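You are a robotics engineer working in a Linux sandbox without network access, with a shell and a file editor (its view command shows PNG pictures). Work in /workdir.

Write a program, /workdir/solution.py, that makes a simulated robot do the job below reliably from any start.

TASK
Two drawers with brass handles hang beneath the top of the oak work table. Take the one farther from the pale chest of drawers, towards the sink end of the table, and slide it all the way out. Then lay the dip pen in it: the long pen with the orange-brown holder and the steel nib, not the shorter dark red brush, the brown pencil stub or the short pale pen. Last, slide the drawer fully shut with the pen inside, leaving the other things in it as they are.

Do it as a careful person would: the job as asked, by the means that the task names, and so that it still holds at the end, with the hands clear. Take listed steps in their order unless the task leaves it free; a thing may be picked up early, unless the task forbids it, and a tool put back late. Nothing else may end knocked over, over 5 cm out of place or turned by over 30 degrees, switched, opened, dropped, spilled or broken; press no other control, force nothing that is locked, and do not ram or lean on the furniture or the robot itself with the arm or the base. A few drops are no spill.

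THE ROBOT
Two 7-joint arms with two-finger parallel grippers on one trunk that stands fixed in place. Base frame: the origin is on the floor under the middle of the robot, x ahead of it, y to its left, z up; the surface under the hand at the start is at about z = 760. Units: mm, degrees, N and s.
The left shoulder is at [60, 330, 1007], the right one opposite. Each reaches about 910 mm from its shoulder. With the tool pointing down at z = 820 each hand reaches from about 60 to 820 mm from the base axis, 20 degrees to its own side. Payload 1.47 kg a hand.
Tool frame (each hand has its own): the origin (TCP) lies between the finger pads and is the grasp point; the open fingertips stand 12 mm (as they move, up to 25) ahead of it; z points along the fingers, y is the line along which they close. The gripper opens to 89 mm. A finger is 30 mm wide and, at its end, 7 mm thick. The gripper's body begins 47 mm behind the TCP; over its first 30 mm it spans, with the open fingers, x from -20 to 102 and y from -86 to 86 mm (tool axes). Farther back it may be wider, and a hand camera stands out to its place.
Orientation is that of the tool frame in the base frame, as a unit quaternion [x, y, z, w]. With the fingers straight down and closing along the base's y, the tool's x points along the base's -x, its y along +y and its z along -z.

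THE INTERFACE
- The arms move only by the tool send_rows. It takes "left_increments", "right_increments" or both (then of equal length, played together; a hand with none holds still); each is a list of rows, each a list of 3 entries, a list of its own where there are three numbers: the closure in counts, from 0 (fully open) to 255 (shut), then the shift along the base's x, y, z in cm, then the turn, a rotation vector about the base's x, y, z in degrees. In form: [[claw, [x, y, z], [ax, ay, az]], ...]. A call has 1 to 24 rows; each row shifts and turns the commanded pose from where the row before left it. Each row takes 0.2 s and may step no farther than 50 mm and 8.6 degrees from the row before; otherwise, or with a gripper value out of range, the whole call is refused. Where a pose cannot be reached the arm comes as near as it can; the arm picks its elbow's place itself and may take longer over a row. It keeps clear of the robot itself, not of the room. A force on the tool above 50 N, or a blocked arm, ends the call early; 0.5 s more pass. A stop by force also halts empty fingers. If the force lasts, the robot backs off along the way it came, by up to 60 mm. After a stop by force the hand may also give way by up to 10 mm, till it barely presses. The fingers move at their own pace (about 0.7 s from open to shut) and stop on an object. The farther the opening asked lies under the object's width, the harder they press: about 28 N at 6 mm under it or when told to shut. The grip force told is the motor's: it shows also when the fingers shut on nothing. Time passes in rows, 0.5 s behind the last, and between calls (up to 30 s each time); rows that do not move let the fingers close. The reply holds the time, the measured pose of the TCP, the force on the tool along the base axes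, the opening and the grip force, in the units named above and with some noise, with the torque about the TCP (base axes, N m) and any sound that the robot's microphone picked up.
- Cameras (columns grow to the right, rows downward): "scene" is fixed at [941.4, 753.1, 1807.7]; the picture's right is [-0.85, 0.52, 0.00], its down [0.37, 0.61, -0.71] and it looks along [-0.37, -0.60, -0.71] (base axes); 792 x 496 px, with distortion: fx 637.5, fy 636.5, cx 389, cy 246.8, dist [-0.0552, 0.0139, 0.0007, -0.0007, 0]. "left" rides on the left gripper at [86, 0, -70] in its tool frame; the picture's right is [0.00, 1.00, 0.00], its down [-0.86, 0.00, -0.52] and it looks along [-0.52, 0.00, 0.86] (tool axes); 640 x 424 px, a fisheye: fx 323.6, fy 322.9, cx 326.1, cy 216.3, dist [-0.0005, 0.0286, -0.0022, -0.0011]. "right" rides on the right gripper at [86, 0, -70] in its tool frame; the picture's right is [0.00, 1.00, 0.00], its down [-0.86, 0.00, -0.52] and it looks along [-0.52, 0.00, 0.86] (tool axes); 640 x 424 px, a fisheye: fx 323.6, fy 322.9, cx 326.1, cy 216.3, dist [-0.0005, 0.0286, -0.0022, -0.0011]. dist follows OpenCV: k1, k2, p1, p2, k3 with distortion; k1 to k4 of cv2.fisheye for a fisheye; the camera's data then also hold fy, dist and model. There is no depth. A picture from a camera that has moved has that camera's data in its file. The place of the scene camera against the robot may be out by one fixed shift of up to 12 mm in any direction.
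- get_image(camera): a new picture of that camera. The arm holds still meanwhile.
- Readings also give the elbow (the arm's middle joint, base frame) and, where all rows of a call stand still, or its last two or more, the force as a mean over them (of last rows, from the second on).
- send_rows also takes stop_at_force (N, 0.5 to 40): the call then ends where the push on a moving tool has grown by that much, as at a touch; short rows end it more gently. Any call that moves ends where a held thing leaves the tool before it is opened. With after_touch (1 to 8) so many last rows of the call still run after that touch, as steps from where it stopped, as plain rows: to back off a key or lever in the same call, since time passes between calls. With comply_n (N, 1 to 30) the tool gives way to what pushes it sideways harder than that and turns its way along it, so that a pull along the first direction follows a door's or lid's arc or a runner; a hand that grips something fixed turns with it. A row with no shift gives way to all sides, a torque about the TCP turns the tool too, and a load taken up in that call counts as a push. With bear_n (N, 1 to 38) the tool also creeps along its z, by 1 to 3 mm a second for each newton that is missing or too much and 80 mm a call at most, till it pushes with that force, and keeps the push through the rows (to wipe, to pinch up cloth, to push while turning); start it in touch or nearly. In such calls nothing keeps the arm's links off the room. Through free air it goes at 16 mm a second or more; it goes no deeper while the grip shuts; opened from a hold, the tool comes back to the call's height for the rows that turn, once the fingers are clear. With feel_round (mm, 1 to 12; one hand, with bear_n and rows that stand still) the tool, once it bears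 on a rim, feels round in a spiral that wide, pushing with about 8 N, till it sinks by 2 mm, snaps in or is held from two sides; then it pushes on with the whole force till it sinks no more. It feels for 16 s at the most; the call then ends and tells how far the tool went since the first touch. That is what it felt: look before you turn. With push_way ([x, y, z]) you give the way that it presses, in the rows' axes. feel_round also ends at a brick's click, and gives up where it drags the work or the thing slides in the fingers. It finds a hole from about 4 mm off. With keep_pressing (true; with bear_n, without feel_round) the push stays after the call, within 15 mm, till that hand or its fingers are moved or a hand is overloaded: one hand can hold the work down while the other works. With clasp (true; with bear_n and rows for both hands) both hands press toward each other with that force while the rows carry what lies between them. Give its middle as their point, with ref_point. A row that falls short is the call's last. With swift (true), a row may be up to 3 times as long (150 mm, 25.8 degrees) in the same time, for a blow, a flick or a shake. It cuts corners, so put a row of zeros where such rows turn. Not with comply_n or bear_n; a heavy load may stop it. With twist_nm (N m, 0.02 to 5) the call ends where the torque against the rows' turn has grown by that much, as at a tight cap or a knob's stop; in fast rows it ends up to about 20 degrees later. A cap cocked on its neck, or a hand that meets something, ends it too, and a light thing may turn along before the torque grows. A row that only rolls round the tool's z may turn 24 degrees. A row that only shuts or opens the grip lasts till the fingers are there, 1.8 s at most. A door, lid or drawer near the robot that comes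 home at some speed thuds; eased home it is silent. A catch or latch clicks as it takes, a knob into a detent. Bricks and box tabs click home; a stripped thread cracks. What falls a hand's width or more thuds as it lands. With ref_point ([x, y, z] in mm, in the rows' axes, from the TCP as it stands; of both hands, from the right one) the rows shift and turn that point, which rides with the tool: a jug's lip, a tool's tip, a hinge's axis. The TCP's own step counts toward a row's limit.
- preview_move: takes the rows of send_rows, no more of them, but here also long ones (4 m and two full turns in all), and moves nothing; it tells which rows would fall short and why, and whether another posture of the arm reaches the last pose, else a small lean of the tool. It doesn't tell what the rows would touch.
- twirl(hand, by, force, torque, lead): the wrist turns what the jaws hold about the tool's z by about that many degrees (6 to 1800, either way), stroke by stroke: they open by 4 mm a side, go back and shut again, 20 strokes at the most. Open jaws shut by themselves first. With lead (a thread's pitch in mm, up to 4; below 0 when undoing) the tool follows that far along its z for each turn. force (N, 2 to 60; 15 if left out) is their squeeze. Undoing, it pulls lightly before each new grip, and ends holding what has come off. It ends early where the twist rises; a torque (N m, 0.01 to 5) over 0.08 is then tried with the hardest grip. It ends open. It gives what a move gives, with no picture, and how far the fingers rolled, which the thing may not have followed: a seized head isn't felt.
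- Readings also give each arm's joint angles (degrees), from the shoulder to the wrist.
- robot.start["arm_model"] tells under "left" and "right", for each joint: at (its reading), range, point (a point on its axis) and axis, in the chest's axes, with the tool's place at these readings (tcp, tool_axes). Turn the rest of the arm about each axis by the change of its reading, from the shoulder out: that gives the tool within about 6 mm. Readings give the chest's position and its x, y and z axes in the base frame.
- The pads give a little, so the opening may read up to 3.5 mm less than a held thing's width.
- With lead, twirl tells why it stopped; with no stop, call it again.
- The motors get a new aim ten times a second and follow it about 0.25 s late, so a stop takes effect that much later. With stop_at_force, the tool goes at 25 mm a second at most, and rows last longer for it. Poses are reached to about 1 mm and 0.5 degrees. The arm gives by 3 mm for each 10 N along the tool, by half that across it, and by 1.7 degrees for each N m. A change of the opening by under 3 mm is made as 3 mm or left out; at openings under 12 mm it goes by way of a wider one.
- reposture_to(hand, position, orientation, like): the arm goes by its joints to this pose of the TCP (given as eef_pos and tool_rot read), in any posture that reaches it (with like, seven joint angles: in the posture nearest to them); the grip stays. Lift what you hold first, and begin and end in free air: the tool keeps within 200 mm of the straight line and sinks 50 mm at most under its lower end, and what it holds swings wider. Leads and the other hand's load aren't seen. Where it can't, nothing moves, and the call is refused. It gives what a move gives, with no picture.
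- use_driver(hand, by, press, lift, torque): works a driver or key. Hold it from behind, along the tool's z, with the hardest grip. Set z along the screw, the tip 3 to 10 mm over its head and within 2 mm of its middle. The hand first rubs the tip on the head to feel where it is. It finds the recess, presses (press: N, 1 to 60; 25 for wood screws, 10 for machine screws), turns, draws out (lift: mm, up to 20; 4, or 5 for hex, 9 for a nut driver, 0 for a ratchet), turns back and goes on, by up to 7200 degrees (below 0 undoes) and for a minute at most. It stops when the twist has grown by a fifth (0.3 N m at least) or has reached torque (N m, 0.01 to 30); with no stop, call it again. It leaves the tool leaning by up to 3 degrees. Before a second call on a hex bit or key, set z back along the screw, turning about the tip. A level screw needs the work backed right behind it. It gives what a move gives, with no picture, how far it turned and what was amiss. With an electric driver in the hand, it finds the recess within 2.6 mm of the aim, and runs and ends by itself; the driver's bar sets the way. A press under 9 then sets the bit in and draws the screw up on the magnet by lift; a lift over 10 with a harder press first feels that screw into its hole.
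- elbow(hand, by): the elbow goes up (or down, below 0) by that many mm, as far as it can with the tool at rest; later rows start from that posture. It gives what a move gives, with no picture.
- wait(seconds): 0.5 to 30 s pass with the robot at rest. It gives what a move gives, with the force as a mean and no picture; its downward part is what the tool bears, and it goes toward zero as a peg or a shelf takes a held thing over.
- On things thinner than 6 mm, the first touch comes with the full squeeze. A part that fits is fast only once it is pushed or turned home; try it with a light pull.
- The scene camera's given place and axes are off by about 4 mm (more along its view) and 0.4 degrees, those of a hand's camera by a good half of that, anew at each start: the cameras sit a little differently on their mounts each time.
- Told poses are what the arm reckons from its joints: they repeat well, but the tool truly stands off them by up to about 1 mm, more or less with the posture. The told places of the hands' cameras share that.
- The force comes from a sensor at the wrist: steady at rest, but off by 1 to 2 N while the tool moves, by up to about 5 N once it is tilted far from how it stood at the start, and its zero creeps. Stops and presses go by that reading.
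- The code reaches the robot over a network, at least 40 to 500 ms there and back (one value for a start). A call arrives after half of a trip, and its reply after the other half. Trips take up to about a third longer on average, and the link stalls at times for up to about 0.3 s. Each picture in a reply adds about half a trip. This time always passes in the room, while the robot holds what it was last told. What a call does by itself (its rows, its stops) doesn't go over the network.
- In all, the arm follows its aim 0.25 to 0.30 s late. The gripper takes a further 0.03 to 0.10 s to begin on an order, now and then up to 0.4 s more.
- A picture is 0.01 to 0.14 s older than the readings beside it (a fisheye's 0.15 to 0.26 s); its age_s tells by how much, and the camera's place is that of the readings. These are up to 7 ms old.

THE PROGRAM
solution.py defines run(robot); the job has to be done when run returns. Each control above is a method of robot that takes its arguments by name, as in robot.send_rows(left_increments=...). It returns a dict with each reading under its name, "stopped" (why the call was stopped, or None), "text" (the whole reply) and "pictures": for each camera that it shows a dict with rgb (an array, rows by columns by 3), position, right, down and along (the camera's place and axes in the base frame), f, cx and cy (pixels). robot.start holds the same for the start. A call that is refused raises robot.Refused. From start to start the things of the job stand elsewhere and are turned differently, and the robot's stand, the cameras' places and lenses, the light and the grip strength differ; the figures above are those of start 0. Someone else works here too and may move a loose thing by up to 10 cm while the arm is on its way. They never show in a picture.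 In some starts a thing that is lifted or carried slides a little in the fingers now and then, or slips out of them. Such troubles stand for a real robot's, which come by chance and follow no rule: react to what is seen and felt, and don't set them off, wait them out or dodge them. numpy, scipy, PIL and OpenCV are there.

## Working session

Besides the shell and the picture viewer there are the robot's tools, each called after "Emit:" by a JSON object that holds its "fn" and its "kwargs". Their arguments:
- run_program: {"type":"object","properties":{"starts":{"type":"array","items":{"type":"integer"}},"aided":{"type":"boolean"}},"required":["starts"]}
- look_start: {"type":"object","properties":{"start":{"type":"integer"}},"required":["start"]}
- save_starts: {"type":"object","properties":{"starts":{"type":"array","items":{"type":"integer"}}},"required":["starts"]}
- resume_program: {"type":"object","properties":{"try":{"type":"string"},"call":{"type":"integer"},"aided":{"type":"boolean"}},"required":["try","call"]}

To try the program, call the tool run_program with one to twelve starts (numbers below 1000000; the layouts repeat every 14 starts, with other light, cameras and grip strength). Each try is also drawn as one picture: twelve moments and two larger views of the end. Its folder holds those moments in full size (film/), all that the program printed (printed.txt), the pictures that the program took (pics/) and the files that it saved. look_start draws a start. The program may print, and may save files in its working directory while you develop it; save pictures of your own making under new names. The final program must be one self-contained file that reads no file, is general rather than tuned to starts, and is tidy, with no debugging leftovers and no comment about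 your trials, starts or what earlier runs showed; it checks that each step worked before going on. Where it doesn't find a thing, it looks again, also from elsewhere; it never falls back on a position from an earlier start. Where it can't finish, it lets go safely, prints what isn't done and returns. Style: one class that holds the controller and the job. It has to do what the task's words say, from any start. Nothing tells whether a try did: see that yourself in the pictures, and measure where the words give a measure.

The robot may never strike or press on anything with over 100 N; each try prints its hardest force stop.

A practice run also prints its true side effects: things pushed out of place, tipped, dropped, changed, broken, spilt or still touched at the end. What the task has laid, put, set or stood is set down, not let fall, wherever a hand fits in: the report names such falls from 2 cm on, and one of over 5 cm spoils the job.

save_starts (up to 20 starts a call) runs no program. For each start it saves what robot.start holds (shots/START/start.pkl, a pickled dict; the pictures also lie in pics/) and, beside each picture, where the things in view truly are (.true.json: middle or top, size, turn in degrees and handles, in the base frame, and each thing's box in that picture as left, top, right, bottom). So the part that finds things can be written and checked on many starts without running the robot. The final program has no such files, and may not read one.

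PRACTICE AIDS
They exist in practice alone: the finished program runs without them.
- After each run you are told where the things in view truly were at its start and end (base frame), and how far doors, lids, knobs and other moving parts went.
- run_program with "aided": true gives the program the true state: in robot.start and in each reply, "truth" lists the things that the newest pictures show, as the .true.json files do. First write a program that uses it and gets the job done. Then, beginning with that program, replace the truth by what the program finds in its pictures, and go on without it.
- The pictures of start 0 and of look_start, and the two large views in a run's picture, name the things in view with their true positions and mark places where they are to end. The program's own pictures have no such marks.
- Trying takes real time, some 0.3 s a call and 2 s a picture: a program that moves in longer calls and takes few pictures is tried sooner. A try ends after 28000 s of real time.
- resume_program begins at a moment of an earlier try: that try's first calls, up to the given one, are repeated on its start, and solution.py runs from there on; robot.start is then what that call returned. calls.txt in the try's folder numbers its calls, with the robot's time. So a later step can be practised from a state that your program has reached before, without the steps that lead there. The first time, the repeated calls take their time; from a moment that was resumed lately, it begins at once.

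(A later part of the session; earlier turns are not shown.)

```bash
cd /workdir && cat src/00_head.py src/10_control.py src/20_vision.py
```

```text
"""Open the work table's drawer at the sink end, lay the dip pen in it and shut it again.

Lengths are in mm. Places are kept in the base frame; the table frame has its first axis along
the table's front edge towards the sink end, its second out of the table and its third up.
"""
import itertools

import cv2
import numpy as np
from scipy import ndimage
from scipy.spatial.transform import Rotation

HANDS = ("left", "right")
OTHER = {"left": "right", "right": "left"}
RESTING = np.radians([-30, -20, 0, 118, 0, 82, 0])
UP = np.array([0.0, 0.0, 1.0])

# The furniture. Whatever a grasp depends on is measured again, by eye or by touch.
TABLE_TOP = 760.0
BAR_HEIGHT, BAR_LENGTH, BAR_INSET, BAR_STANDOFF = 681.0, 110.0, 10.0, 31.0
DRAWER_TRAVEL, DRAWER_FLOOR, DRAWER_RIM = 320.0, 646.0, 722.0
DRAWER_INNER, DRAWER_OUTER, DRAWER_FRONT = 188.0, 218.0, 54.0

# What the arms keep clear of: the table with its things, which are taller at its back and its far end
# (top corners of boxes, table frame), and the robot's own trunk (boxes, base frame).
KEEP_OUT = [3000, 0, TABLE_TOP + 60], [3000, -380, TABLE_TOP + 150], [-920, -200, TABLE_TOP + 340]
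TRUNK = ([-150, -455, 670], [150, 455, 740]), ([-110, -110, 0], [110, 110, 700]), ([-160, -50, 700], [-60, 50, 1900])

# The pen, along its axis from its middle: steel up to PEN_JOINT, then the holder.
PEN_HALF, PEN_JOINT, PEN_RADIUS = 96.0, -27.0, 3.5

# The map of what lies on the table and in the drawer (table frame).
MAP_CORNER, MAP_SHAPE, MAP_STEP = np.array([-1300.0, -850.0]), (625, 950), 2.0

# The gripper.
FULL_GAP, FINGERTIP = 89.0, 25.0
BAR_GAP, PEN_GAP, RELEASE_GAP, LOOK_GAP, STAND_BACK = 26.0, 22.0, 17.0, 46.0, 75.0
WRIST, REACH = 245.0, 715.0
CAMERA = np.array([86.0, 0.0, -70.0])


class PenIntoDrawer:
    """The controller and the job. A step that cannot be done raises RuntimeError."""

    def __init__(self, robot):
        self.robot = robot
        self.now = robot.start
        self.claw = dict.fromkeys(HANDS, 0)
        self.arms = {hand: self.arm_model(hand) for hand in HANDS}
        self.random = np.random.default_rng(0)
        self.origin = np.zeros(3)
        self.axes = np.eye(3)
        self.pulled = 0.0
        self.clutter = np.zeros(MAP_SHAPE, np.float32)
        self.bare = np.zeros(MAP_SHAPE, bool)
        self.surveys = []
        self.bar = np.array([0, -BAR_INSET, BAR_HEIGHT])

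    # ------------------------------------------------------------------ frames and readings

    def to_table(self, points):
        return (np.asarray(points) - self.origin) @ self.axes

    def to_base(self, points):
        return np.asarray(points, float) @ self.axes.T + self.origin

    @staticmethod
    def turn(axis, degrees):
        return Rotation.from_rotvec(np.radians(degrees) * np.asarray(axis)).as_matrix()

    @staticmethod
    def tool_frame(fingers, camera_side):
        """Tool axes with z along `fingers` and x as near to `camera_side` as can be."""
        z = fingers / np.linalg.norm(fingers)
        y = np.cross(z, camera_side)
        y /= np.linalg.norm(y)
        return np.column_stack([np.cross(y, z), y, z])

    def position(self, hand):
        return np.array(self.now[hand + "_eef_pos"])

    def rotation(self, hand):
        return Rotation.from_quat(self.now[hand + "_tool_rot"]).as_matrix()

    def joints(self, hand):
        return np.radians(self.now[hand + "_joint angles"])

    def gap(self, hand):
        return self.now[hand + "_finger_gap"]

    def force(self, hand):
        return np.array(self.now[hand + "_wrist_force"])

    # ------------------------------------------------------------------ straight moves

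    def send(self, hand, rows, **options):
        """Play rows; tell whether all of them ran."""
        for first in range(0, len(rows), 24):
            self.now = self.robot.send_rows(**{hand + "_increments": rows[first:first + 24]}, **options)
            if self.now["stopped"]:
                return False
        return True

    def rows(self, hand, shift, turn=np.eye(3), step=30.0, angle=7.0):
        spin = Rotation.from_matrix(turn).as_rotvec(degrees=True)
        count = int(np.ceil(max(np.linalg.norm(shift) / step, np.linalg.norm(spin) / angle, 1)))
        return [[self.claw[hand], (np.asarray(shift) / 10 / count).tolist(), (spin / count).tolist()]] * count

    def shift(self, hand, shift, step=30.0, **options):
        return self.send(hand, self.rows(hand, shift, step=step), **options)

    def move(self, hand, position, rotation, step=30.0, **options):
        """Go straight to a pose; tell whether the tool got there."""
        rows = self.rows(hand, position - self.position(hand), rotation @ self.rotation(hand).T, step)
        ran = self.send(hand, rows, **options)
        askew = Rotation.from_matrix(rotation @ self.rotation(hand).T).magnitude()
        return ran and np.linalg.norm(position - self.position(hand)) < 5 and askew < np.radians(2.5)

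    def rest(self, hand, count=3, **options):
        return self.send(hand, self.rows(hand, np.zeros(3)) * count, **options)

    def grip(self, hand, gap, **options):
        self.claw[hand] = int(round(255 * (1 - gap / FULL_GAP)))
        self.rest(hand, 6 if options else 1, **options)

    # ------------------------------------------------------------------ kinematics

    def arm_model(self, hand):
        model = self.now["arm_model"][hand]
        chest, place = np.array(self.now["chest axes"]).T, np.array(self.now["chest position"])
        axis = np.array(model["axis"]) @ chest.T
        return {"at": np.radians(model["at"]), "range": np.radians(model["range"]).T,
                "point": np.array(model["point"]) @ chest.T + place,
                "axis": axis / np.linalg.norm(axis, axis=1, keepdims=True),
                "tcp": chest @ model["tcp"] + place, "tool": chest @ np.array(model["tool_axes"]).T}

    def chain(self, hand, q):
        """Tool position and axes, and each joint's point and axis, for many postures at once."""
        arm = self.arms[hand]
        turned, moved = np.tile(np.eye(3), (len(q), 1, 1)), np.zeros((len(q), 3))
        points, axes = [], []
        for angle, point, axis in zip((q - arm["at"]).T, arm["point"], arm["axis"]):
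            points.append(turned @ point + moved)
            axes.append(turned @ axis)
            turned = turned @ Rotation.from_rotvec(np.outer(angle, axis)).as_matrix()
            moved = points[-1] - turned @ point
        return turned @ arm["tcp"] + moved, turned @ arm["tool"], np.stack(points, 1), np.stack(axes, 1)

    def solve(self, hand, q, position, rotation, rounds):
        """Least joint motion towards the poses, as the robot makes it; also the error left."""
        low, high = self.arms[hand]["range"]
        for _ in range(rounds):
            tcp, tool, points, axes = self.chain(hand, q)
            twist = Rotation.from_matrix(rotation @ tool.transpose(0, 2, 1)).as_rotvec()
            error = np.hstack([position - tcp, 200 * twist])
            jacobian = np.concatenate([np.cross(axes, tcp[:, None] - points), 200 * axes], 2)
            gram = jacobian.transpose(0, 2, 1) @ jacobian + 50 * np.eye(6)
            step = (jacobian @ np.linalg.solve(gram, error[..., None]))[..., 0]
            q = np.clip(q + step / np.maximum(1, np.abs(step).max(1, keepdims=True) / 0.4), low, high)
        return q, np.linalg.norm(error, axis=1)

    def spheres(self, hand, q):
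        """Centres and radii that cover the arm: the first 4 the upper arm, the last 8 the hand."""
        tcp, tool, points, _ = self.chain(hand, q)
        shoulder, upper, elbow, wrist = (points[:, i] for i in (1, 2, 3, 4))
        links = [shoulder - 170 * UP, shoulder, (shoulder + upper) / 2, upper]
        links += [elbow + (wrist - elbow) * part for part in (0, 0.25, 0.5, 0.75, 1)]
        on_tool = np.array([[0, 0, -245], [0, 0, -170], [0, 0, -105], [92, 0, -85], [-35, 0, -105],
                            [0, 45, -50], [0, -45, -50], [0, 32, 0], [0, -32, 0]])
        radii = np.array([65, 75, 65, 65, 75, 70, 65, 60, 65, 52, 50, 55, 32, 35, 42, 42, 28, 28])
        return np.concatenate([np.stack(links, 1), tcp[:, None] + on_tool @ tool.transpose(0, 2, 1)], 1), radii

    @staticmethod
    def box_distance(points, low, high):
        outside = np.maximum(np.subtract(low, points), np.subtract(points, high))
        return np.linalg.norm(np.maximum(outside, 0), axis=-1) + np.minimum(outside.max(-1), 0)

    def clearance(self, hand, q, other_q, at_work=False):
        """Room between the arm and all else. A hand at work may come near the table and the drawer;
        one that points at the table takes the drawer along."""
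        centres, radii = self.spheres(hand, q)
        local = self.to_table(centres)
        room = np.min([self.box_distance(local, [-3000, -3000, 0], corner) for corner in KEEP_OUT], 0)
        if self.pulled:
            drawer = self.box_distance(local, [-DRAWER_OUTER, -100, 600], [DRAWER_OUTER, self.pulled, DRAWER_RIM])
            at_handle = at_work & (local[:, -9, 1] - local[:, -1, 1] > 180)
            room = np.where(at_handle[:, None], room, np.minimum(room, drawer))
        if at_work:
            room[:, -8:] = np.inf
        for low, high in TRUNK:
            room[:, 2:] = np.minimum(room[:, 2:], self.box_distance(centres[:, 2:], low, high))
        others = self.spheres(OTHER[hand], other_q[None])[0]
        between = np.linalg.norm(centres[:, :, None] - others[:, None], axis=3) - radii
        room = np.minimum(room, between.min(2))
        own = np.linalg.norm(centres[:, 8:, None] - centres[:, None, :3], axis=3) - radii[:3]
        room[:, 8:] = np.minimum(room[:, 8:], own.min(2))
        return (room - radii)[:, 2:].min(1)

    def strain(self, hand, q, at_work):
        """A cost for postures near a joint's end, full stretch or an obstacle; infinite when too near."""
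        low, high = self.arms[hand]["range"]
        spare = np.degrees(np.minimum(q - low, high - q).min(1))
        bend, room = np.degrees(q[:, 3]), self.clearance(hand, q, RESTING, at_work)
        cost = np.maximum(30 - spare, 0) / 8 + np.maximum(55 - bend, 0) / 8 + np.maximum(60 - room, 0) / 20
        return np.where((spare < 6) | (bend < 33) | (room < 10), np.inf, cost)

    def trace(self, hand, q, paths):
        """Cost of following each path of poses in straight moves from its posture in q."""
        positions = np.array([[pose[0] for pose in path] for path in paths])
        rotations = np.array([[pose[1] for pose in path] for path in paths])
        worst, travel = np.zeros(len(q)), np.zeros(len(q))
        for leg in range(positions.shape[1] - 1):
            shift = positions[:, leg + 1] - positions[:, leg]
            spin = Rotation.from_matrix(rotations[:, leg + 1] @ rotations[:, leg].transpose(0, 2, 1)).as_rotvec()
            count = int(max(np.linalg.norm(shift, axis=1).max() / 60, np.linalg.norm(spin, axis=1).max() / 0.3)) + 1
            for part in np.arange(1, count + 1) / count:
                rotation = Rotation.from_rotvec(spin * part).as_matrix() @ rotations[:, leg]
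                reached, error = self.solve(hand, q, positions[:, leg] + shift * part, rotation, 5)
                jump = np.abs(reached - q).max(1)
                worst = np.maximum(worst, np.where((error > 2) | (jump > 0.8), np.inf, self.strain(hand, reached, True)))
                travel, q = travel + jump, reached
        return worst + 0.2 * travel

    def postures(self, hand, paths, seeds=8):
        """For each path of poses the best posture to begin it in, and its cost."""
        q = self.random.uniform(np.radians([-80, 10, -60, 50, -150, 0, -170]),
                                np.radians([80, 70, 60, 130, 150, 100, 170]), (len(paths) * seeds, 7))
        q[::seeds] = self.joints(hand)
        q[1::seeds, :6] = np.radians([0, 25, 0, 100, 0, 60])
        tries = [path for path in paths for _ in range(seeds)]
        q, error = self.solve(hand, q, np.array([p[0][0] for p in tries]), np.array([p[0][1] for p in tries]), 30)
        cost = np.where(error > 1, np.inf, self.strain(hand, q, False))
        cost += 0.3 * np.abs(q - self.joints(hand)).max(1) + np.maximum(1200 - self.chain(hand, q)[2][:, 3, 2], 0) / 200
        alive = np.flatnonzero(np.isfinite(cost))
        if len(alive):
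            cost[alive] += self.trace(hand, q[alive], [tries[i] for i in alive])
        best = cost.reshape(-1, seeds).argmin(1) + seeds * np.arange(len(paths))
        return q[best], cost[best]

    # ------------------------------------------------------------------ moves through free air

    def route(self, hand, goal):
        """Postures that lead to the goal clear of everything, the shortest route first."""
        start = self.joints(hand)
        low, high = self.arms[hand]["range"]
        spread = self.random.uniform(0.1, 0.9, (400, 1)) * self.random.normal(size=(400, 7))
        vias = np.clip((start + goal) / 2 + spread, low + 0.1, high - 0.1)
        vias[0] = (start + goal) / 2
        part = np.linspace(0, 1, 14)[:, None, None]
        swept = np.concatenate([start + (vias - start) * part, vias + (goal - vias) * part])
        room = self.clearance(hand, swept.reshape(-1, 7), self.joints(OTHER[hand])).reshape(swept.shape[:2])
        ends = min(room[0, 0], room[-1, 0])
        length = np.linalg.norm(vias - start, axis=1) + np.linalg.norm(goal - vias, axis=1)
        cost = length + np.maximum(min(50, ends) - room.min(0), 0) / 10
        return [vias[i] for i in np.argsort(cost) if room[:, i].min() > min(20, ends - 3)][:5]

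    def repose(self, hand, goal):
        """Go by the joints, in pieces short enough that the tool keeps near its planned way."""
        start = self.joints(hand)
        count = int(np.abs(goal - start).max() / 1.2) + 1
        for q in np.linspace(start, goal, count + 1)[1:]:
            tcp, tool = self.chain(hand, q[None])[:2]
            self.now = self.robot.reposture_to(hand=hand, position=tcp[0].tolist(), like=np.degrees(q).tolist(),
                                               orientation=Rotation.from_matrix(tool[0]).as_quat().tolist())
            if self.now["stopped"] or np.abs(self.joints(hand) - q).max() > 0.3:
                return False
        return True

    def go(self, hand, goal):
        """Take up a posture; tell whether the arm got there."""
        for attempt in range(4):
            vias = self.route(hand, goal)
            try:
                if len(vias) > attempt and self.repose(hand, vias[attempt]) and self.repose(hand, goal):
                    return True
            except self.robot.Refused:
                continue
        return False

    def go_to_best(self, choices):
        """Go to the start of the cheapest of the (hand, path, penalty) choices and return that choice."""
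        ranked = []
        for hand in HANDS:
            mine = [choice for choice in choices if choice[0] == hand]
            if mine:
                postures, costs = self.postures(hand, [choice[1] for choice in mine])
                ranked += [(cost + choice[2], q, choice) for cost, q, choice in zip(costs, postures, mine)]
        for cost, q, choice in sorted(ranked, key=lambda entry: entry[0])[:4]:
            if np.isfinite(cost):
                self.park(OTHER[choice[0]])
                if self.go(choice[0], q):
                    return choice
        return None

    def park(self, hand):
        """Put a hand out of the other's way, beside its own shoulder."""
        if np.abs(self.joints(hand) - RESTING).max() > 0.35 and not self.go(hand, RESTING):
            raise RuntimeError(f"the {hand} arm finds no way to its resting place")

    # ------------------------------------------------------------------ pictures

    @staticmethod
    def project(picture, points):
        """Pixels of points in a hand's fisheye picture; far outside it for points out of view."""
        rays = (points - picture["position"]) @ np.column_stack([picture[k] for k in ("right", "down", "along")])
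        off_axis = np.hypot(rays[..., 0], rays[..., 1]) + 1e-9
        angle = np.arctan2(off_axis, rays[..., 2])
        scale = np.minimum(angle, 1.5) * np.polyval([*picture["dist"][::-1], 1], np.minimum(angle, 1.5) ** 2) / off_axis
        return rays[..., :2] * scale[..., None] * [picture["f"], picture["fy"]] + [picture["cx"], picture["cy"]]

    def masked(self, hand, picture):
        """The picture with a mask of the pixels that show the room and not the hand itself."""
        height, width = picture["rgb"].shape[:2]
        mask = np.zeros((height, width), np.uint8)
        cv2.circle(mask, (int(picture["cx"]), int(picture["cy"])), int(1.08 * picture["f"]), 1, -1)
        half = self.gap(hand) / 2
        parts = [((-20, 20), (-55, 55), (-70, -45))]
        for side in (-1, 1):
            parts.append(((-17, 17), (side * (half - 2), side * (half + 12)), (-35, FINGERTIP + 2 - half ** 2 / 170)))
            parts.append(((-17, 17), (side * (half - 8), side * (half + 30)), (-60, -10 - half ** 2 / 170)))
        for part in parts:
            corners = self.position(hand) + np.array(list(itertools.product(*part))) @ self.rotation(hand).T
            cv2.fillConvexPoly(mask, cv2.convexHull(self.project(picture, corners).astype(np.int32)), 0)
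        return dict(picture, mask=cv2.erode(mask, np.ones((13, 13), np.uint8)))

    def look(self, hand):
        self.rest(hand, 1)
        return self.masked(hand, self.robot.get_image(camera=hand)["pictures"][hand])

    def rectify(self, picture, corner, across, down, shape):
        """The picture as it lies on a plane, sampled in steps of `across` and `down`; and where it is valid."""
        rows, columns = np.indices(shape)
        pixels = self.project(picture, corner + columns[..., None] * across + rows[..., None] * down).astype(np.float32)
        colour = cv2.remap(picture["rgb"].astype(np.float32), pixels, None, cv2.INTER_LINEAR, None, cv2.BORDER_REPLICATE)
        return colour, cv2.remap(picture["mask"], pixels, None, cv2.INTER_NEAREST) > 0

    def from_above(self, picture, corner, shape, step):
        """A level view whose columns and rows follow the table's first two axes from `corner` (table frame)."""
        return self.rectify(picture, self.to_base(corner), self.axes[:, 0] * step, self.axes[:, 1] * step, shape)

    @staticmethod
    def grain(colour, fine, coarse):
        grey = np.log(colour.mean(2) + 8)
        return cv2.GaussianBlur(grey, (0, 0), fine) - cv2.GaussianBlur(grey, (0, 0), coarse)

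    @staticmethod
    def likeness(first, second, window):
        """Normalised correlation of two grain pictures in a sliding window."""
        both, one, two = (cv2.blur(a * b, window) for a, b in ((first, second), (first, first), (second, second)))
        return both / np.sqrt((np.abs(one) + 1e-5) * (np.abs(two) + 1e-5))

    def seen_as(self, reference, picture, view, corner, step, rise):
        """The level `view` of `picture` as `reference` would see it if all lay `rise` above that level."""
        mine, other = ((self.to_table(p["position"]) - corner) / step for p in (reference, picture))
        near, far = 1 - rise / step / mine[2], 1 / (1 - rise / step / other[2])
        offset = other[:2] + (mine[:2] * (1 - near) - other[:2]) * far
        warp = np.column_stack([np.eye(2) * near * far, offset])
        return cv2.warpAffine(view, warp, view.shape[::-1], flags=cv2.INTER_LINEAR | cv2.WARP_INVERSE_MAP)

    # ------------------------------------------------------------------ finding the table

    def plank_direction(self, pictures):
        """The level direction that most lines follow: that of the table's planks and front edge."""
        places, slopes = [], []
        for picture in pictures:
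            corner = np.array([*picture["position"][:2] - 500, TABLE_TOP])
            colour, valid = self.rectify(picture, corner, np.array([2.0, 0, 0]), np.array([0, 2.0, 0]), (500, 500))
            grey = cv2.GaussianBlur(np.log(colour.mean(2) + 8), (0, 0), 1.0)
            rows, columns = np.nonzero(ndimage.binary_erosion(valid, iterations=4))
            slope = np.column_stack([cv2.Sobel(grey, -1, *order)[rows, columns] for order in ((1, 0), (0, 1))])
            places.append(np.column_stack([columns, rows]) + self.random.random((len(rows), 2)))
            slopes.append(slope / (np.linalg.norm(slope, axis=1, keepdims=True) + 0.3))

        def straightness(degrees):
            normal = self.turn(UP, degrees)[:2, 1]
            return sum((np.bincount((place @ normal + 800).astype(int), slope @ normal) ** 2).sum()
                       for place, slope in zip(places, slopes))

        rough = max(np.arange(0.25, 180, 1.0), key=straightness)
        return self.turn(UP, max(rough + np.arange(-1, 1, 0.07), key=straightness))[:, 0]

    def table_edge(self, pairs):
        """Which way the table lies along the second axis and where it ends, or None.

        Only what lies at the height of the table top looks the same from two places."""
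        step, cells = 2.0, 800
        middle = self.to_table(np.mean([pair[0]["position"] for pair in pairs], 0))
        corner = np.array([middle[0] - step * cells / 2, middle[1] - step * cells / 2, TABLE_TOP])
        top = np.zeros((cells, cells), bool)
        for pair in pairs:
            first, valid = self.from_above(pair[0], corner, top.shape, step)
            second, also = self.from_above(pair[1], corner, top.shape, step)
            first, second = self.grain(first, 0.7, 2.5), self.grain(second, 0.7, 2.5)
            alike = [self.likeness(first, self.seen_as(*pair, second, corner, step, rise), (25, 7))
                     for rise in (0, -14, -28, -50)]
            top |= (alike[0] > 0.45) & (np.argmax(alike, 0) == 0) & valid & also
        wide = ndimage.binary_opening(top, np.ones((13, 25))).sum(1) * step > 120
        across = corner[1] + step * np.flatnonzero(wide)
        if len(across) * step < 60:
            return None
        side = np.sign(np.median(across))
        return side, side * np.min((side * across)[side * across > 0])

    def find_table(self):
        """Set the table frame, with its origin on the front edge."""
        before = {hand: self.masked(hand, self.now["pictures"][hand]) for hand in HANDS}
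        for _ in range(4):
            along = self.plank_direction(before.values())
            across = np.cross(UP, along)
            self.axes = np.column_stack([along, across, UP])
            pairs = []
            for hand in HANDS:
                self.shift(hand, -45 * np.sign(across @ self.position(hand)) * across + 10 * UP)
                pairs.append((before[hand], self.look(hand)))
            edge = self.table_edge(pairs)
            if edge:
                side, place = edge
                self.origin = across * place
                self.axes = np.column_stack([-side * along, -side * across, UP])
                return
            for hand in HANDS:
                twirl = -70 * np.sign(self.now[hand + "_joint angles"][6]) * (self.chain(hand, self.joints(hand)[None])[3][0, 6] @ UP)
                self.move(hand, self.position(hand) + 15 * UP, self.turn(UP, twirl) @ self.rotation(hand))
                before[hand] = self.look(hand)
        raise RuntimeError("the table's front edge is not to be seen")

    # ------------------------------------------------------------------ finding the handle

    def bars_in(self, picture, middle, reach, step):
        """Middles (table frame) of brass bars seen on the upright plane through `middle`, the clearest first.

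        Brass is yellower than the oak above, below and beside it."""
        shape = int(110 / step), int(2 * reach / step)
        corner = middle - [reach, 0, 55]
        colour, valid = self.rectify(picture, self.to_base(corner), self.axes[:, 0] * step, UP * step, shape)

        def cells(length):
            return int(round(length / step))

        def yellowness(length, height):
            red, green, blue = cv2.split(cv2.blur(colour, (cells(length) | 1, cells(height) | 1)))
            return np.clip((green - blue) / np.maximum(red - blue, 0.25 * red + 5), 0, 1)

        def moved(values, along, up):
            return ndimage.shift(values, (-cells(up), -cells(along)), order=0, mode="nearest")

        hue = yellowness(BAR_LENGTH / 4, 7)
        parts = [moved(hue, part * BAR_LENGTH, 0) for part in (-0.33, -0.11, 0.11, 0.33)]
        around = np.max([moved(hue, *place) for place in ((0, 18), (0, -18), (BAR_LENGTH * 0.75, 0), (-BAR_LENGTH * 0.75, 0))], 0)
        score = (np.min(parts, 0) + np.mean(parts, 0)) / 2 - around
        score[~ndimage.minimum_filter(valid, (1, cells(BAR_LENGTH * 0.9)), mode="constant")] = 0
        peaks = np.argwhere((score > 0.05) & (score == ndimage.maximum_filter(score, (cells(60), cells(200)))))
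        bars = []
        for row, column in sorted(peaks, key=lambda peak: -score[tuple(peak)]):
            across = yellowness(BAR_LENGTH * 0.7, 1)[:, column]
            near = np.abs(np.arange(shape[0]) - row) * step < 9
            weight = np.maximum(across - (across[near].max() + around[row, column]) / 2, 0) * near
            plateau = np.flatnonzero((score[row] > 0.7 * score[row, column]) & (abs(np.arange(shape[1]) - column) * step < 40))
            if weight.any():
                bars.append(corner + step * np.array([plateau.mean(), 0, weight @ np.arange(shape[0]) / weight.sum()]))
        return bars

    def crossing(self, pictures, marks):
        """Where the lines of sight through a mark (table frame) of each picture meet, and their miss."""
        eyes = self.to_table([picture["position"] for picture in pictures])
        rays = marks - eyes
        rays /= np.linalg.norm(rays, axis=1, keepdims=True)
        flat = np.eye(3) - rays[:, :, None] * rays[:, None]
        point = np.linalg.solve(flat.sum(0), np.einsum("kij,kj->i", flat, eyes))
        return point, np.linalg.norm(flat[0] @ (point - eyes[0]))

    def find_handle(self):
        """Move the table frame's origin to the handle nearest the sink end: the leftmost, seen from the front."""
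        hand = max(HANDS, key=lambda h: self.to_table(self.arms[h]["point"][0]) @ [1, -0.1, 0])
        shoulder = self.to_table(self.arms[hand]["point"][0])
        bars = []
        for along in shoulder[0] + np.array([350, 500, 150, -50, -300, -500]):
            choices = []
            for out, lean, veer in itertools.product((210, 280), (22, 34), (-20, 0, 20)):
                tool = self.axes @ self.turn(UP, veer) @ self.turn([1, 0, 0], -lean) @ self.tool_frame(-UP, [0, 1, 0])
                places = [self.to_base([along + step, out, 870 - step / 2]) for step in (-50, 50)]
                choices.append((hand, [(place, tool) for place in places], abs(veer) / 15 + (34 - lean) / 20))
            choice = self.go_to_best(choices)
            if not choice:
                continue
            pictures = [self.look(hand)]
            self.move(hand, *choice[1][1])
            pictures.append(self.look(hand))
            seen = [self.bars_in(picture, self.bar + [along, 0, 0], 750, 1.5) for picture in pictures]
            for marks in itertools.product(*seen):
                bar, miss = self.crossing(pictures, np.array(marks))
                if miss < 5 and abs(bar[1] - self.bar[1]) < 50 and abs(bar[2] - self.bar[2]) < 25:
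                    bars.append(bar)
            places = [bar[0] for bar in bars]
            if bars and (np.ptp(places) > 2 * DRAWER_OUTER or max(places) < along + 100):
                bar = max(bars, key=lambda found: found[0])
                self.origin = self.to_base((bar - self.bar) * [1, 1, 0])
                return
        raise RuntimeError("no brass handle is to be seen under the table top")

    def measure_bar(self, hand, expected, tool):
        """The bar's middle (table frame) from two close looks, one above the other; None if it is not there."""
        pictures = []
        for rise in (20, -20):
            self.move(hand, self.to_base(expected) - STAND_BACK * tool[:, 2] + rise * UP, tool)
            pictures.append(self.look(hand))
        depths = np.arange(-35, 35.1, 1.0)
        fits = []
        for depth in depths:
            corner = self.to_base(expected + [-110, depth - BAR_STANDOFF, -38])
            (first, valid), (second, also) = (self.rectify(p, corner, self.axes[:, 0], UP, (70, 220)) for p in pictures)
            alike = self.likeness(self.grain(first, 0.7, 2.5), self.grain(second, 0.7, 2.5), (15, 9))
            fits.append(np.sum(alike * (valid & also)) / max(np.sum(valid & also), 3000))
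        if max(fits) < 0.25:
            return None
        weight = np.maximum(np.array(fits) - 0.8 * max(fits), 0)
        plane = expected + [0, weight @ depths / weight.sum(), 0]
        bars = [bar for picture in pictures for bar in self.bars_in(picture, plane, 130, 0.5)[:1]]
        return np.mean(bars, 0) if bars and (np.ptp(bars, axis=0) < [20, 1, 10]).all() else None
```

```bash
cd /workdir && cat src/30_drawer.py src/40_map.py src/50_pen.py
```

```text
    # ------------------------------------------------------------------ working the drawer

    @staticmethod
    def hand_points(gap):
        """Points on the hand (tool frame): first those on the fingertips, then the rest."""
        def filled(*sides):
            return list(itertools.product(*(np.linspace(a, b, int(abs(b - a) / 7) + 2) for a, b in sides)))

        half = gap / 2
        tips, rest = [], []
        for side in (-1, 1):
            tips += filled((-15, 15), (side * half, side * (half + 7)), (FINGERTIP - 5, FINGERTIP))
            rest += filled((-15, 15), (side * half, side * (half + 11)), (-12, FINGERTIP - 14))
            rest += filled((-15, 15), (side * half, side * (half + 22)), (-30, -14))
            rest += filled((-15, 15), (side * 40, side * (60 + half * 0.6)), (-75, -45))
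        rest += filled((-22, 22), (-50, 50), (-52, -47)) + filled((-38, 38), (-52, 52), (-105, -100))
        rest += filled((-60, -25), (-25, 25), (-85, -80)) + filled((75, 114), (-19, 19), (-90, -62))
        return np.array(tips), np.array(rest)

    def face_bar(self, start, end):
        """Bring the hand that can best take the bar from `start` to `end` (mm out) before it; its tool axes too."""
        body = np.vstack(self.hand_points(BAR_GAP))
        choices = []
        for pitch, veer, side in itertools.product((2, 9), (-20, -10, 0, 10, 20), (-1, 1)):
            tool = self.turn(UP, veer) @ self.turn([1, 0, 0], pitch) @ self.tool_frame(np.array([0, -1.0, 0]), [side, 0, 0])
            points = self.bar + (body - [0, 0, 4]) @ tool.T
            if self.box_distance(points, [-500, -500, DRAWER_RIM + 3], [500, 0, TABLE_TOP]).min() < 4:
                continue
            tool = self.axes @ tool
            first, last = (self.to_base(self.bar + [0, out, 0]) for out in (start, end))
            back = STAND_BACK * tool[:, 2]
            places = [first - back + self.way_in(start), first - back - 20 * UP, first, last, last - back - 20 * UP,
                      last - back + self.way_in(end)]
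            choices += [(hand, [(place, tool) for place in places], abs(veer) / 10) for hand in HANDS]
        choice = self.go_to_best(choices)
        if not choice:
            raise RuntimeError("neither arm can follow the drawer's handle")
        return choice[0], choice[1][0][1]

    def way_in(self, out):
        """From before the bar to free air: away from the table, or up where the drawer stands far out."""
        return 110 * UP if out > 100 else 50 * self.axes[:, 1] + 20 * UP

    def sight_bar(self, hand, tool, out):
        """Measure the bar where it should stand `out` mm out, looking again from a little aside."""
        self.grip(hand, LOOK_GAP)
        for aside in ([0, 0, 0], [25, 10, 0], [-25, 10, 0]):
            bar = self.measure_bar(hand, self.bar + [0, out, 0] + aside, tool)
            if bar is not None:
                return bar
        raise RuntimeError("the drawer's handle is not where it should be")

    def take_bar(self, hand, tool, bar):
        """Close the fingers on the bar from above and below; tell whether they hold it."""
        grasp = self.to_base(bar) - (4 + 15 * abs(tool[:, 2] @ self.axes[:, 0])) * tool[:, 2]
        self.grip(hand, BAR_GAP)
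        self.move(hand, grasp - 50 * tool[:, 2], tool)
        if not self.move(hand, grasp, tool, step=4, stop_at_force=4):
            self.shift(hand, -4 * tool[:, 2])
        if np.linalg.norm(grasp - self.position(hand)) > 12:
            return False
        self.grip(hand, 0, comply_n=3)
        return 5 < self.gap(hand) < 16

    def leave_bar(self, hand):
        self.grip(hand, BAR_GAP)
        self.shift(hand, -40 * self.rotation(hand)[:, 2], step=15)

    def slide(self, hand, distance, effort):
        """Slide the held bar out (or in, below 0), the last stretch slowly; tell whether it met a stop."""
        way = np.sign(distance) * self.axes[:, 1]
        if abs(distance) > 18 and not self.shift(hand, way * (abs(distance) - 15), step=5, stop_at_force=effort + 8, comply_n=6):
            return True
        return not self.shift(hand, way * 34, step=1.45, stop_at_force=effort, comply_n=6)

    def work_drawer(self, goal):
        """Slide the drawer to its stop, which should lie `goal` mm out, and see that it stays there."""
        hand, tool = self.face_bar(self.pulled, goal)
        bar = self.sight_bar(hand, tool, self.pulled)
        error = bar - self.bar - [0, self.pulled, 0]
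        if self.pulled and abs(error[1]) > 18:
            self.pulled, error[1] = self.pulled + error[1], 0
        self.origin, self.bar[2] = self.to_base(error * [1, 1, 0]), bar[2]
        bar = self.bar + [0, self.pulled, 0]
        for effort in (8, 12, 16, 20, 25):
            before, stopped = bar[1], False
            if self.take_bar(hand, tool, bar):
                held = self.position(hand)
                stopped = self.slide(hand, goal - self.pulled, effort)
                self.pulled += (self.position(hand) - held) @ self.axes[:, 1]
            self.leave_bar(hand)
            bar = self.sight_bar(hand, tool, self.pulled)
            self.pulled = bar[1] - self.bar[1]
            short = (goal - self.pulled) * (1 if goal else -1)
            if stopped and (short < 2.5 or (short < 18 and abs(bar[1] - before) < 1)):
                self.shift(hand, self.way_in(goal) + 20 * UP)
                self.pulled = max(self.pulled, 0) if goal else 0.0
                return hand
        raise RuntimeError(f"the drawer stays {self.pulled:.0f} mm out")

    # ------------------------------------------------------------------ mapping what lies about

    def level_at(self, place):
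        return DRAWER_FLOOR if place[1] > 0 else TABLE_TOP

    def survey(self, place):
        """Four looks down on a place (table frame) on the table or in the drawer; none if no arm gets there.

        A place that has been looked at before is looked at from another side."""
        centre = np.array([place[0], place[1], self.level_at(place)])
        height = 290 if place[1] < 0 else 340
        earlier = [ahead for seen, ahead in self.surveys if np.linalg.norm(seen - centre) < 40]
        choices = []
        for veer in range(0, 360, 30):
            ahead, whim = self.turn(UP, veer)[:, 1], self.random.random()
            for lean in (-40, -26, -12, 2, 18, 34):
                tool = self.axes @ self.tool_frame(np.tan(np.radians(lean)) * ahead - UP, -ahead)
                eye = centre + height * (UP - np.tan(np.radians(lean + 16)) * ahead)
                eyes = [eye + on * ahead + by * np.cross(UP, ahead) for on, by in ((-45, 0), (-12, -38), (12, 36), (50, -8))]
                path = [(self.to_base(eye) - tool @ CAMERA, tool) for eye in eyes]
                cost = abs(lean + 16) / 10 + abs(ahead[0]) + whim + sum(3 * (ahead @ other > 0.8) for other in earlier)
                choices += [(hand, path, cost, ahead) for hand in HANDS]
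        choice = self.go_to_best(choices)
        if not choice:
            return []
        hand, path, _, ahead = choice
        self.surveys.append((centre, ahead))
        if self.gap(hand) < FULL_GAP - 5:
            self.grip(hand, FULL_GAP)
        pictures = [self.look(hand)]
        for pose in path[1:]:
            self.move(hand, *pose)
            pictures.append(self.look(hand))
        self.chart(pictures, centre)
        return pictures

    @staticmethod
    def specks(mask, size):
        """The patches of a mask that have fewer than `size` cells."""
        labels = ndimage.label(mask, np.ones((3, 3)))[0]
        return mask & (np.bincount(labels.ravel())[labels] < size)

    def relief(self, pictures, corner, shape):
        """Points (table frame) that stand above the level of `corner`, by sweeping a plane through the pictures."""
        views = [self.from_above(picture, corner, shape, 1.0) for picture in pictures]
        grains = [self.grain(colour, 0.8, 3.0) for colour, _ in views]
        clear = [cv2.erode(valid.astype(np.uint8), np.ones((13, 13)), borderValue=0) for _, valid in views]
        rises = np.concatenate([np.arange(-3, 45, 3.0), np.arange(45, 140, 2.5)])
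        points = []
        for mine, reference in enumerate(pictures):
            fits, counts = np.zeros((2, len(rises), *shape), np.float32)
            for (level, rise), (other, picture) in itertools.product(enumerate(rises), enumerate(pictures)):
                if other != mine:
                    grain, seen = (self.seen_as(reference, picture, view[other], corner, 1.0, rise) for view in (grains, clear))
                    fits[level] += seen * self.likeness(grains[mine], grain, (11, 11))
                    counts[level] += seen
            flat = (fits[:3] / np.maximum(counts[:3], 1)).max(0)
            fits = np.where(counts > 1, fits / (counts + 0.3), 0)
            rise, fit = rises[fits.argmax(0)].astype(np.float32), fits.max(0)
            steady = cv2.dilate(rise, np.ones((3, 3))) - cv2.erode(rise, np.ones((3, 3))) < 8
            sure = (fit > 0.66) & (fit > flat + 0.06) & steady & (clear[mine] > 0) & (counts[1] > 0)
            rows, columns = np.nonzero(sure & ~self.specks(sure, 40))
            ground = corner + np.column_stack([columns, rows, 0 * rows])
            eye = self.to_table(reference["position"])
            points.append(ground + (eye - ground) * (rise[rows, columns] / (eye[2] - corner[2]))[:, None])
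        return points

    def surfaces(self):
        """Masks of the map's cells on the table top and on the open drawer's floor."""
        rows, columns = np.indices(MAP_SHAPE) * MAP_STEP
        along, out = columns + MAP_CORNER[0], rows + MAP_CORNER[1]
        return out < 0, (out >= 0) & (out < self.pulled - DRAWER_FRONT) & (np.abs(along) < DRAWER_INNER)

    @staticmethod
    def cells(points):
        index = np.round((points[..., :2] - MAP_CORNER) / MAP_STEP).astype(int)
        return np.clip(index[..., 1], 0, MAP_SHAPE[0] - 1), np.clip(index[..., 0], 0, MAP_SHAPE[1] - 1)

    def chart(self, pictures, centre):
        """Enter into the map how high things stand round `centre`, and where there is bare oak."""
        surface = self.surfaces()[int(centre[1] > 0)]
        rows, columns = np.indices(MAP_SHAPE) * MAP_STEP
        near = np.maximum(abs(columns + MAP_CORNER[0] - centre[0]), abs(rows + MAP_CORNER[1] - centre[1])) < 300
        views = [self.from_above(picture, [*MAP_CORNER, centre[2]], MAP_SHAPE, MAP_STEP) for picture in pictures]
        odd, seen = np.zeros(MAP_SHAPE), np.zeros(MAP_SHAPE)
        for colour, valid in views:
            valid = valid & surface & near
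            if not valid.any():
                continue
            red, green, blue = cv2.split(cv2.GaussianBlur(colour, (0, 0), 0.7) + 2)
            hue, depth = (green - blue) / np.maximum(red - blue, 0.1 * red), (red - blue) / red
            oak = (abs(hue - np.median(hue[valid])) < 0.16) & (depth > 0.5 * np.median(depth[valid]))
            odd += valid & ~(oak & (red > 0.45 * cv2.medianBlur(red.clip(0, 255).astype(np.uint8), 25)))
            seen += valid
        self.bare[seen > 0] = ((2 * odd <= seen) | self.specks(2 * odd > seen, 8))[seen > 0]
        self.clutter[seen > 2] = 0
        points = np.vstack(self.relief(pictures, centre - [340, 340, 0], (680, 680)))
        points = points[(surface & near)[self.cells(points)]]
        heights = np.zeros(MAP_SHAPE, np.float32)
        np.maximum.at(heights, self.cells(points), points[:, 2] - centre[2])
        for level in (120, 90, 60, 30, 7):
            heights[self.specks(heights > level, 30)] = level
        self.clutter = np.maximum(self.clutter, heights * (heights > 7))

    def ground(self, pen):
        """Maps without the pen: the top of whatever is there, and the distance to all that is not bare oak."""
        table, floor = self.surfaces()
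        own = np.ones(MAP_SHAPE, bool)
        own[self.cells(self.pen_points(pen))] = False
        from_pen = ndimage.distance_transform_edt(own) * MAP_STEP
        clutter = np.where((from_pen < 13) & (self.clutter < 16), 0, self.clutter)
        bare = (self.bare | (from_pen < 8)) & (table | floor) & (clutter == 0)
        top = np.where(table, TABLE_TOP, np.where(floor, DRAWER_FLOOR, DRAWER_RIM)) + clutter * (table | floor)
        return top, ndimage.distance_transform_edt(bare) * MAP_STEP

    # ------------------------------------------------------------------ finding the pen

    @staticmethod
    def pen_points(pen):
        """Points along a pen, which is its middle (table frame) and its direction from nib to tail."""
        return pen[0] + np.linspace(-PEN_HALF, PEN_HALF, 65)[:, None] * pen[1]

    def pens_in(self, picture, centre, reach, step, headings):
        """(score, middle, direction) of what looks like the pen round `centre`, the likeliest first.

        The holder is a long ridge redder than both its sides; the steel carries it on, grey or dark."""
        half = int((reach + PEN_HALF + 40) / step)
        colour, valid = self.from_above(picture, centre - [half * step, half * step, 0], (2 * half + 1,) * 2, step)
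        logs = np.log(colour + 6)
        layers = cv2.merge([logs @ np.float32([1, -0.8, -0.2]), logs.mean(2), valid.astype(np.float32)])
        inner = int(reach / step)

        def at(values, along, aside=0):
            row, column = half + round(aside / step), half + round(along / step)
            return values[row - inner:row + inner + 1, column - inner:column + inner + 1]

        found = []
        for heading in headings:
            turned = cv2.warpAffine(layers, cv2.getRotationMatrix2D((half, half), heading, 1), valid.shape)
            warm, light, known = cv2.split(cv2.blur(turned, (round(24 / step) | 1, round(4.5 / step) | 1)))

            def ridge(values, along):
                return at(values, along) - np.maximum(at(values, along, 8), at(values, along, -8))

            holder = [ridge(warm, along) / part for along, part in ((-14, 1), (10, 1), (38, 0.85), (76, 0.55))]
            steel = [np.minimum((at(warm, -14) - at(warm, along)) / 1.5,
                                np.maximum(ridge(-warm, along), 0) * 2 + np.maximum(ridge(-light, along), 0) / 2 + 0.03)
                     for along in (-40, -66)]
            score = np.min(holder[:3] + steel, 0) + np.mean(holder + steel, 0) / 2 - np.maximum(ridge(warm, 116), 0) / 2
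            score *= np.min([at(known, along) for along in (-66, -40, -14, 10, 38, 70)], 0) > 0.6
            axes = self.turn(UP, heading)
            for _ in range(4):
                row, column = np.unravel_index(score.argmax(), score.shape)
                found.append((score[row, column], centre + axes @ [column - inner, row - inner, 0] * step, axes[:, 0]))
                cv2.circle(score, (int(column), int(row)), int(60 / step), 0, -1)
        pens = []
        for pen in sorted(found, key=lambda entry: -entry[0]):
            if pen[0] > 0.07 and all(np.linalg.norm(pen[1] - other[1]) > 40 for other in pens):
                pens.append(pen)
        return pens

    def fit_pen(self, picture, middle, direction, hidden=0):
        """The pen near a guess, measured finely; None if what lies there is something else."""
        along, across = np.arange(-130, 130, 0.5), np.arange(-20, 20.1, 0.5)
        for _ in range(3):
            aside = np.cross(UP, direction)
            corner = self.to_base(middle + along[0] * direction + across[0] * aside)
            colour, valid = self.rectify(picture, corner, self.axes @ direction / 2, self.axes @ aside / 2, (len(across), len(along)))
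            known = valid[abs(across) < 9].all(0)
            warm = np.log(cv2.GaussianBlur(colour, (0, 0), 4, sigmaY=2) + 6) @ np.float32([1, -0.8, -0.2])
            ridge = warm - np.maximum(np.roll(warm, 14, 0), np.roll(warm, -14, 0))
            holder = known & (along > PEN_JOINT + 8) & (along < PEN_HALF - 12)
            if holder.sum() < 60:
                return None
            rows, columns = np.nonzero((abs(across) < 7)[:, None] & holder & (ridge > 0))
            if len(rows) < 60:
                return None
            slope, offset = np.polyfit(along[columns], across[rows], 1, w=ridge[rows, columns])
            core = cv2.blur(warm[abs(across) < 2].mean(0, keepdims=True), (17, 1))[0]
            rise = (np.roll(core, -10) - np.roll(core, 10)) * (abs(along - PEN_JOINT) < 20) * ndimage.minimum_filter1d(known, 21)
            slid = along[rise.argmax()] - PEN_JOINT if rise.max() > 0.1 else 0.0
            middle = middle + offset * aside + slid * direction
            direction = self.turn(UP, np.degrees(np.arctan(slope))) @ direction

        return (middle, direction) if self.is_pen(picture, colour, known, along, across, hidden) else None

    def is_pen(self, picture, strip, known, along, across, hidden):
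        """Only the pen has a long holder, redder than oak but orange rather than dark red, behind a grey steel.

        Of the four stretches of the `strip` that are checked, `hidden` may be out of sight."""
        smooth = cv2.blur(strip, (9, 1)) + 6
        own = np.log(smooth[abs(across) <= 1].mean(0))
        sides = np.log([np.median(smooth[abs(across - side) < 4], 0) for side in (-11, 11)])
        oak = np.median(np.log(picture["rgb"][picture["mask"] > 0] + 6.0), 0)
        local, overall = np.diff(sides - own).min(0), np.diff(oak - own)
        orange = np.maximum(local, overall)[:, 1] - local[:, 0] + 0.3 * (own - sides).mean((0, 2))
        tints = np.column_stack([local[:, 0], overall[:, 0], orange, abs(own - sides).max(2).min(0)])
        stretches = [tints[known & (along > start) & (along < end)] for start, end in ((-76, -31), (-22, 5), (5, 35), (35, 65))]
        redder, red, orange, distinct = np.array([np.percentile(stretch, [50, 50, 50, 25], 0).diagonal() if len(stretch) > 24
                                                  else [np.nan] * 4 for stretch in stretches]).T
        self.dbg = (100 * np.r_[redder, red[:2], orange[1:3], distinct[0]]).round()
        faults = [np.isnan(red).sum() > hidden, redder[1:] < [0.17, 0.11, 0.05], (orange[1:3] < -0.36).all(),
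                  red[0] > red[1] - 0.17, distinct[0] < 0.17]
        return not np.hstack(faults).any()

    def apart(self, pen, other):
        return np.linalg.norm(self.pen_points(pen) - self.pen_points(other), axis=1).max()

    def pen_in(self, pictures, place, reach):
        """The pen within `reach` of a place, or None. Of several pictures two must show it at the same spot."""
        centre = np.array([place[0], place[1], self.level_at(place) + PEN_RADIUS])
        for picture in pictures:
            for _, middle, direction in self.pens_in(picture, centre, reach, 1.5, np.arange(0, 360, 3.0))[:14]:
                pen = self.fit_pen(picture, middle, direction)
                if pen and self.level_at(pen[0]) == self.level_at(place):
                    fits = [self.fit_pen(other, *pen, hidden=1) for other in pictures]
                    if sum(self.apart(fit, pen) < 8 for fit in fits if fit) >= min(2, len(pictures)):
                        return pen
        return None

    def find_pen(self, last):
        """Look for the pen where it `last` was, if that is known, then along the table and in the drawer."""
        along = self.to_table([130, 0, 0])[0]
        table = [(along + step, out) for step, out in ((0, -300), (180, -280), (-180, -300), (0, -110), (400, -150))]
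        drawer = [(0, self.pulled / 2 - 25)]
        places = table + drawer if last is None else [last, last] + drawer + table
        for place in places * 2:
            pen = self.pen_in(self.survey(place), place, 400)
            if pen and np.linalg.norm(pen[0][:2] - place[:2]) > 110:
                pen = self.pen_in(self.survey(pen[0]), pen[0], 200) or pen
            if pen:
                return pen
        raise RuntimeError("the dip pen is not to be seen")
```

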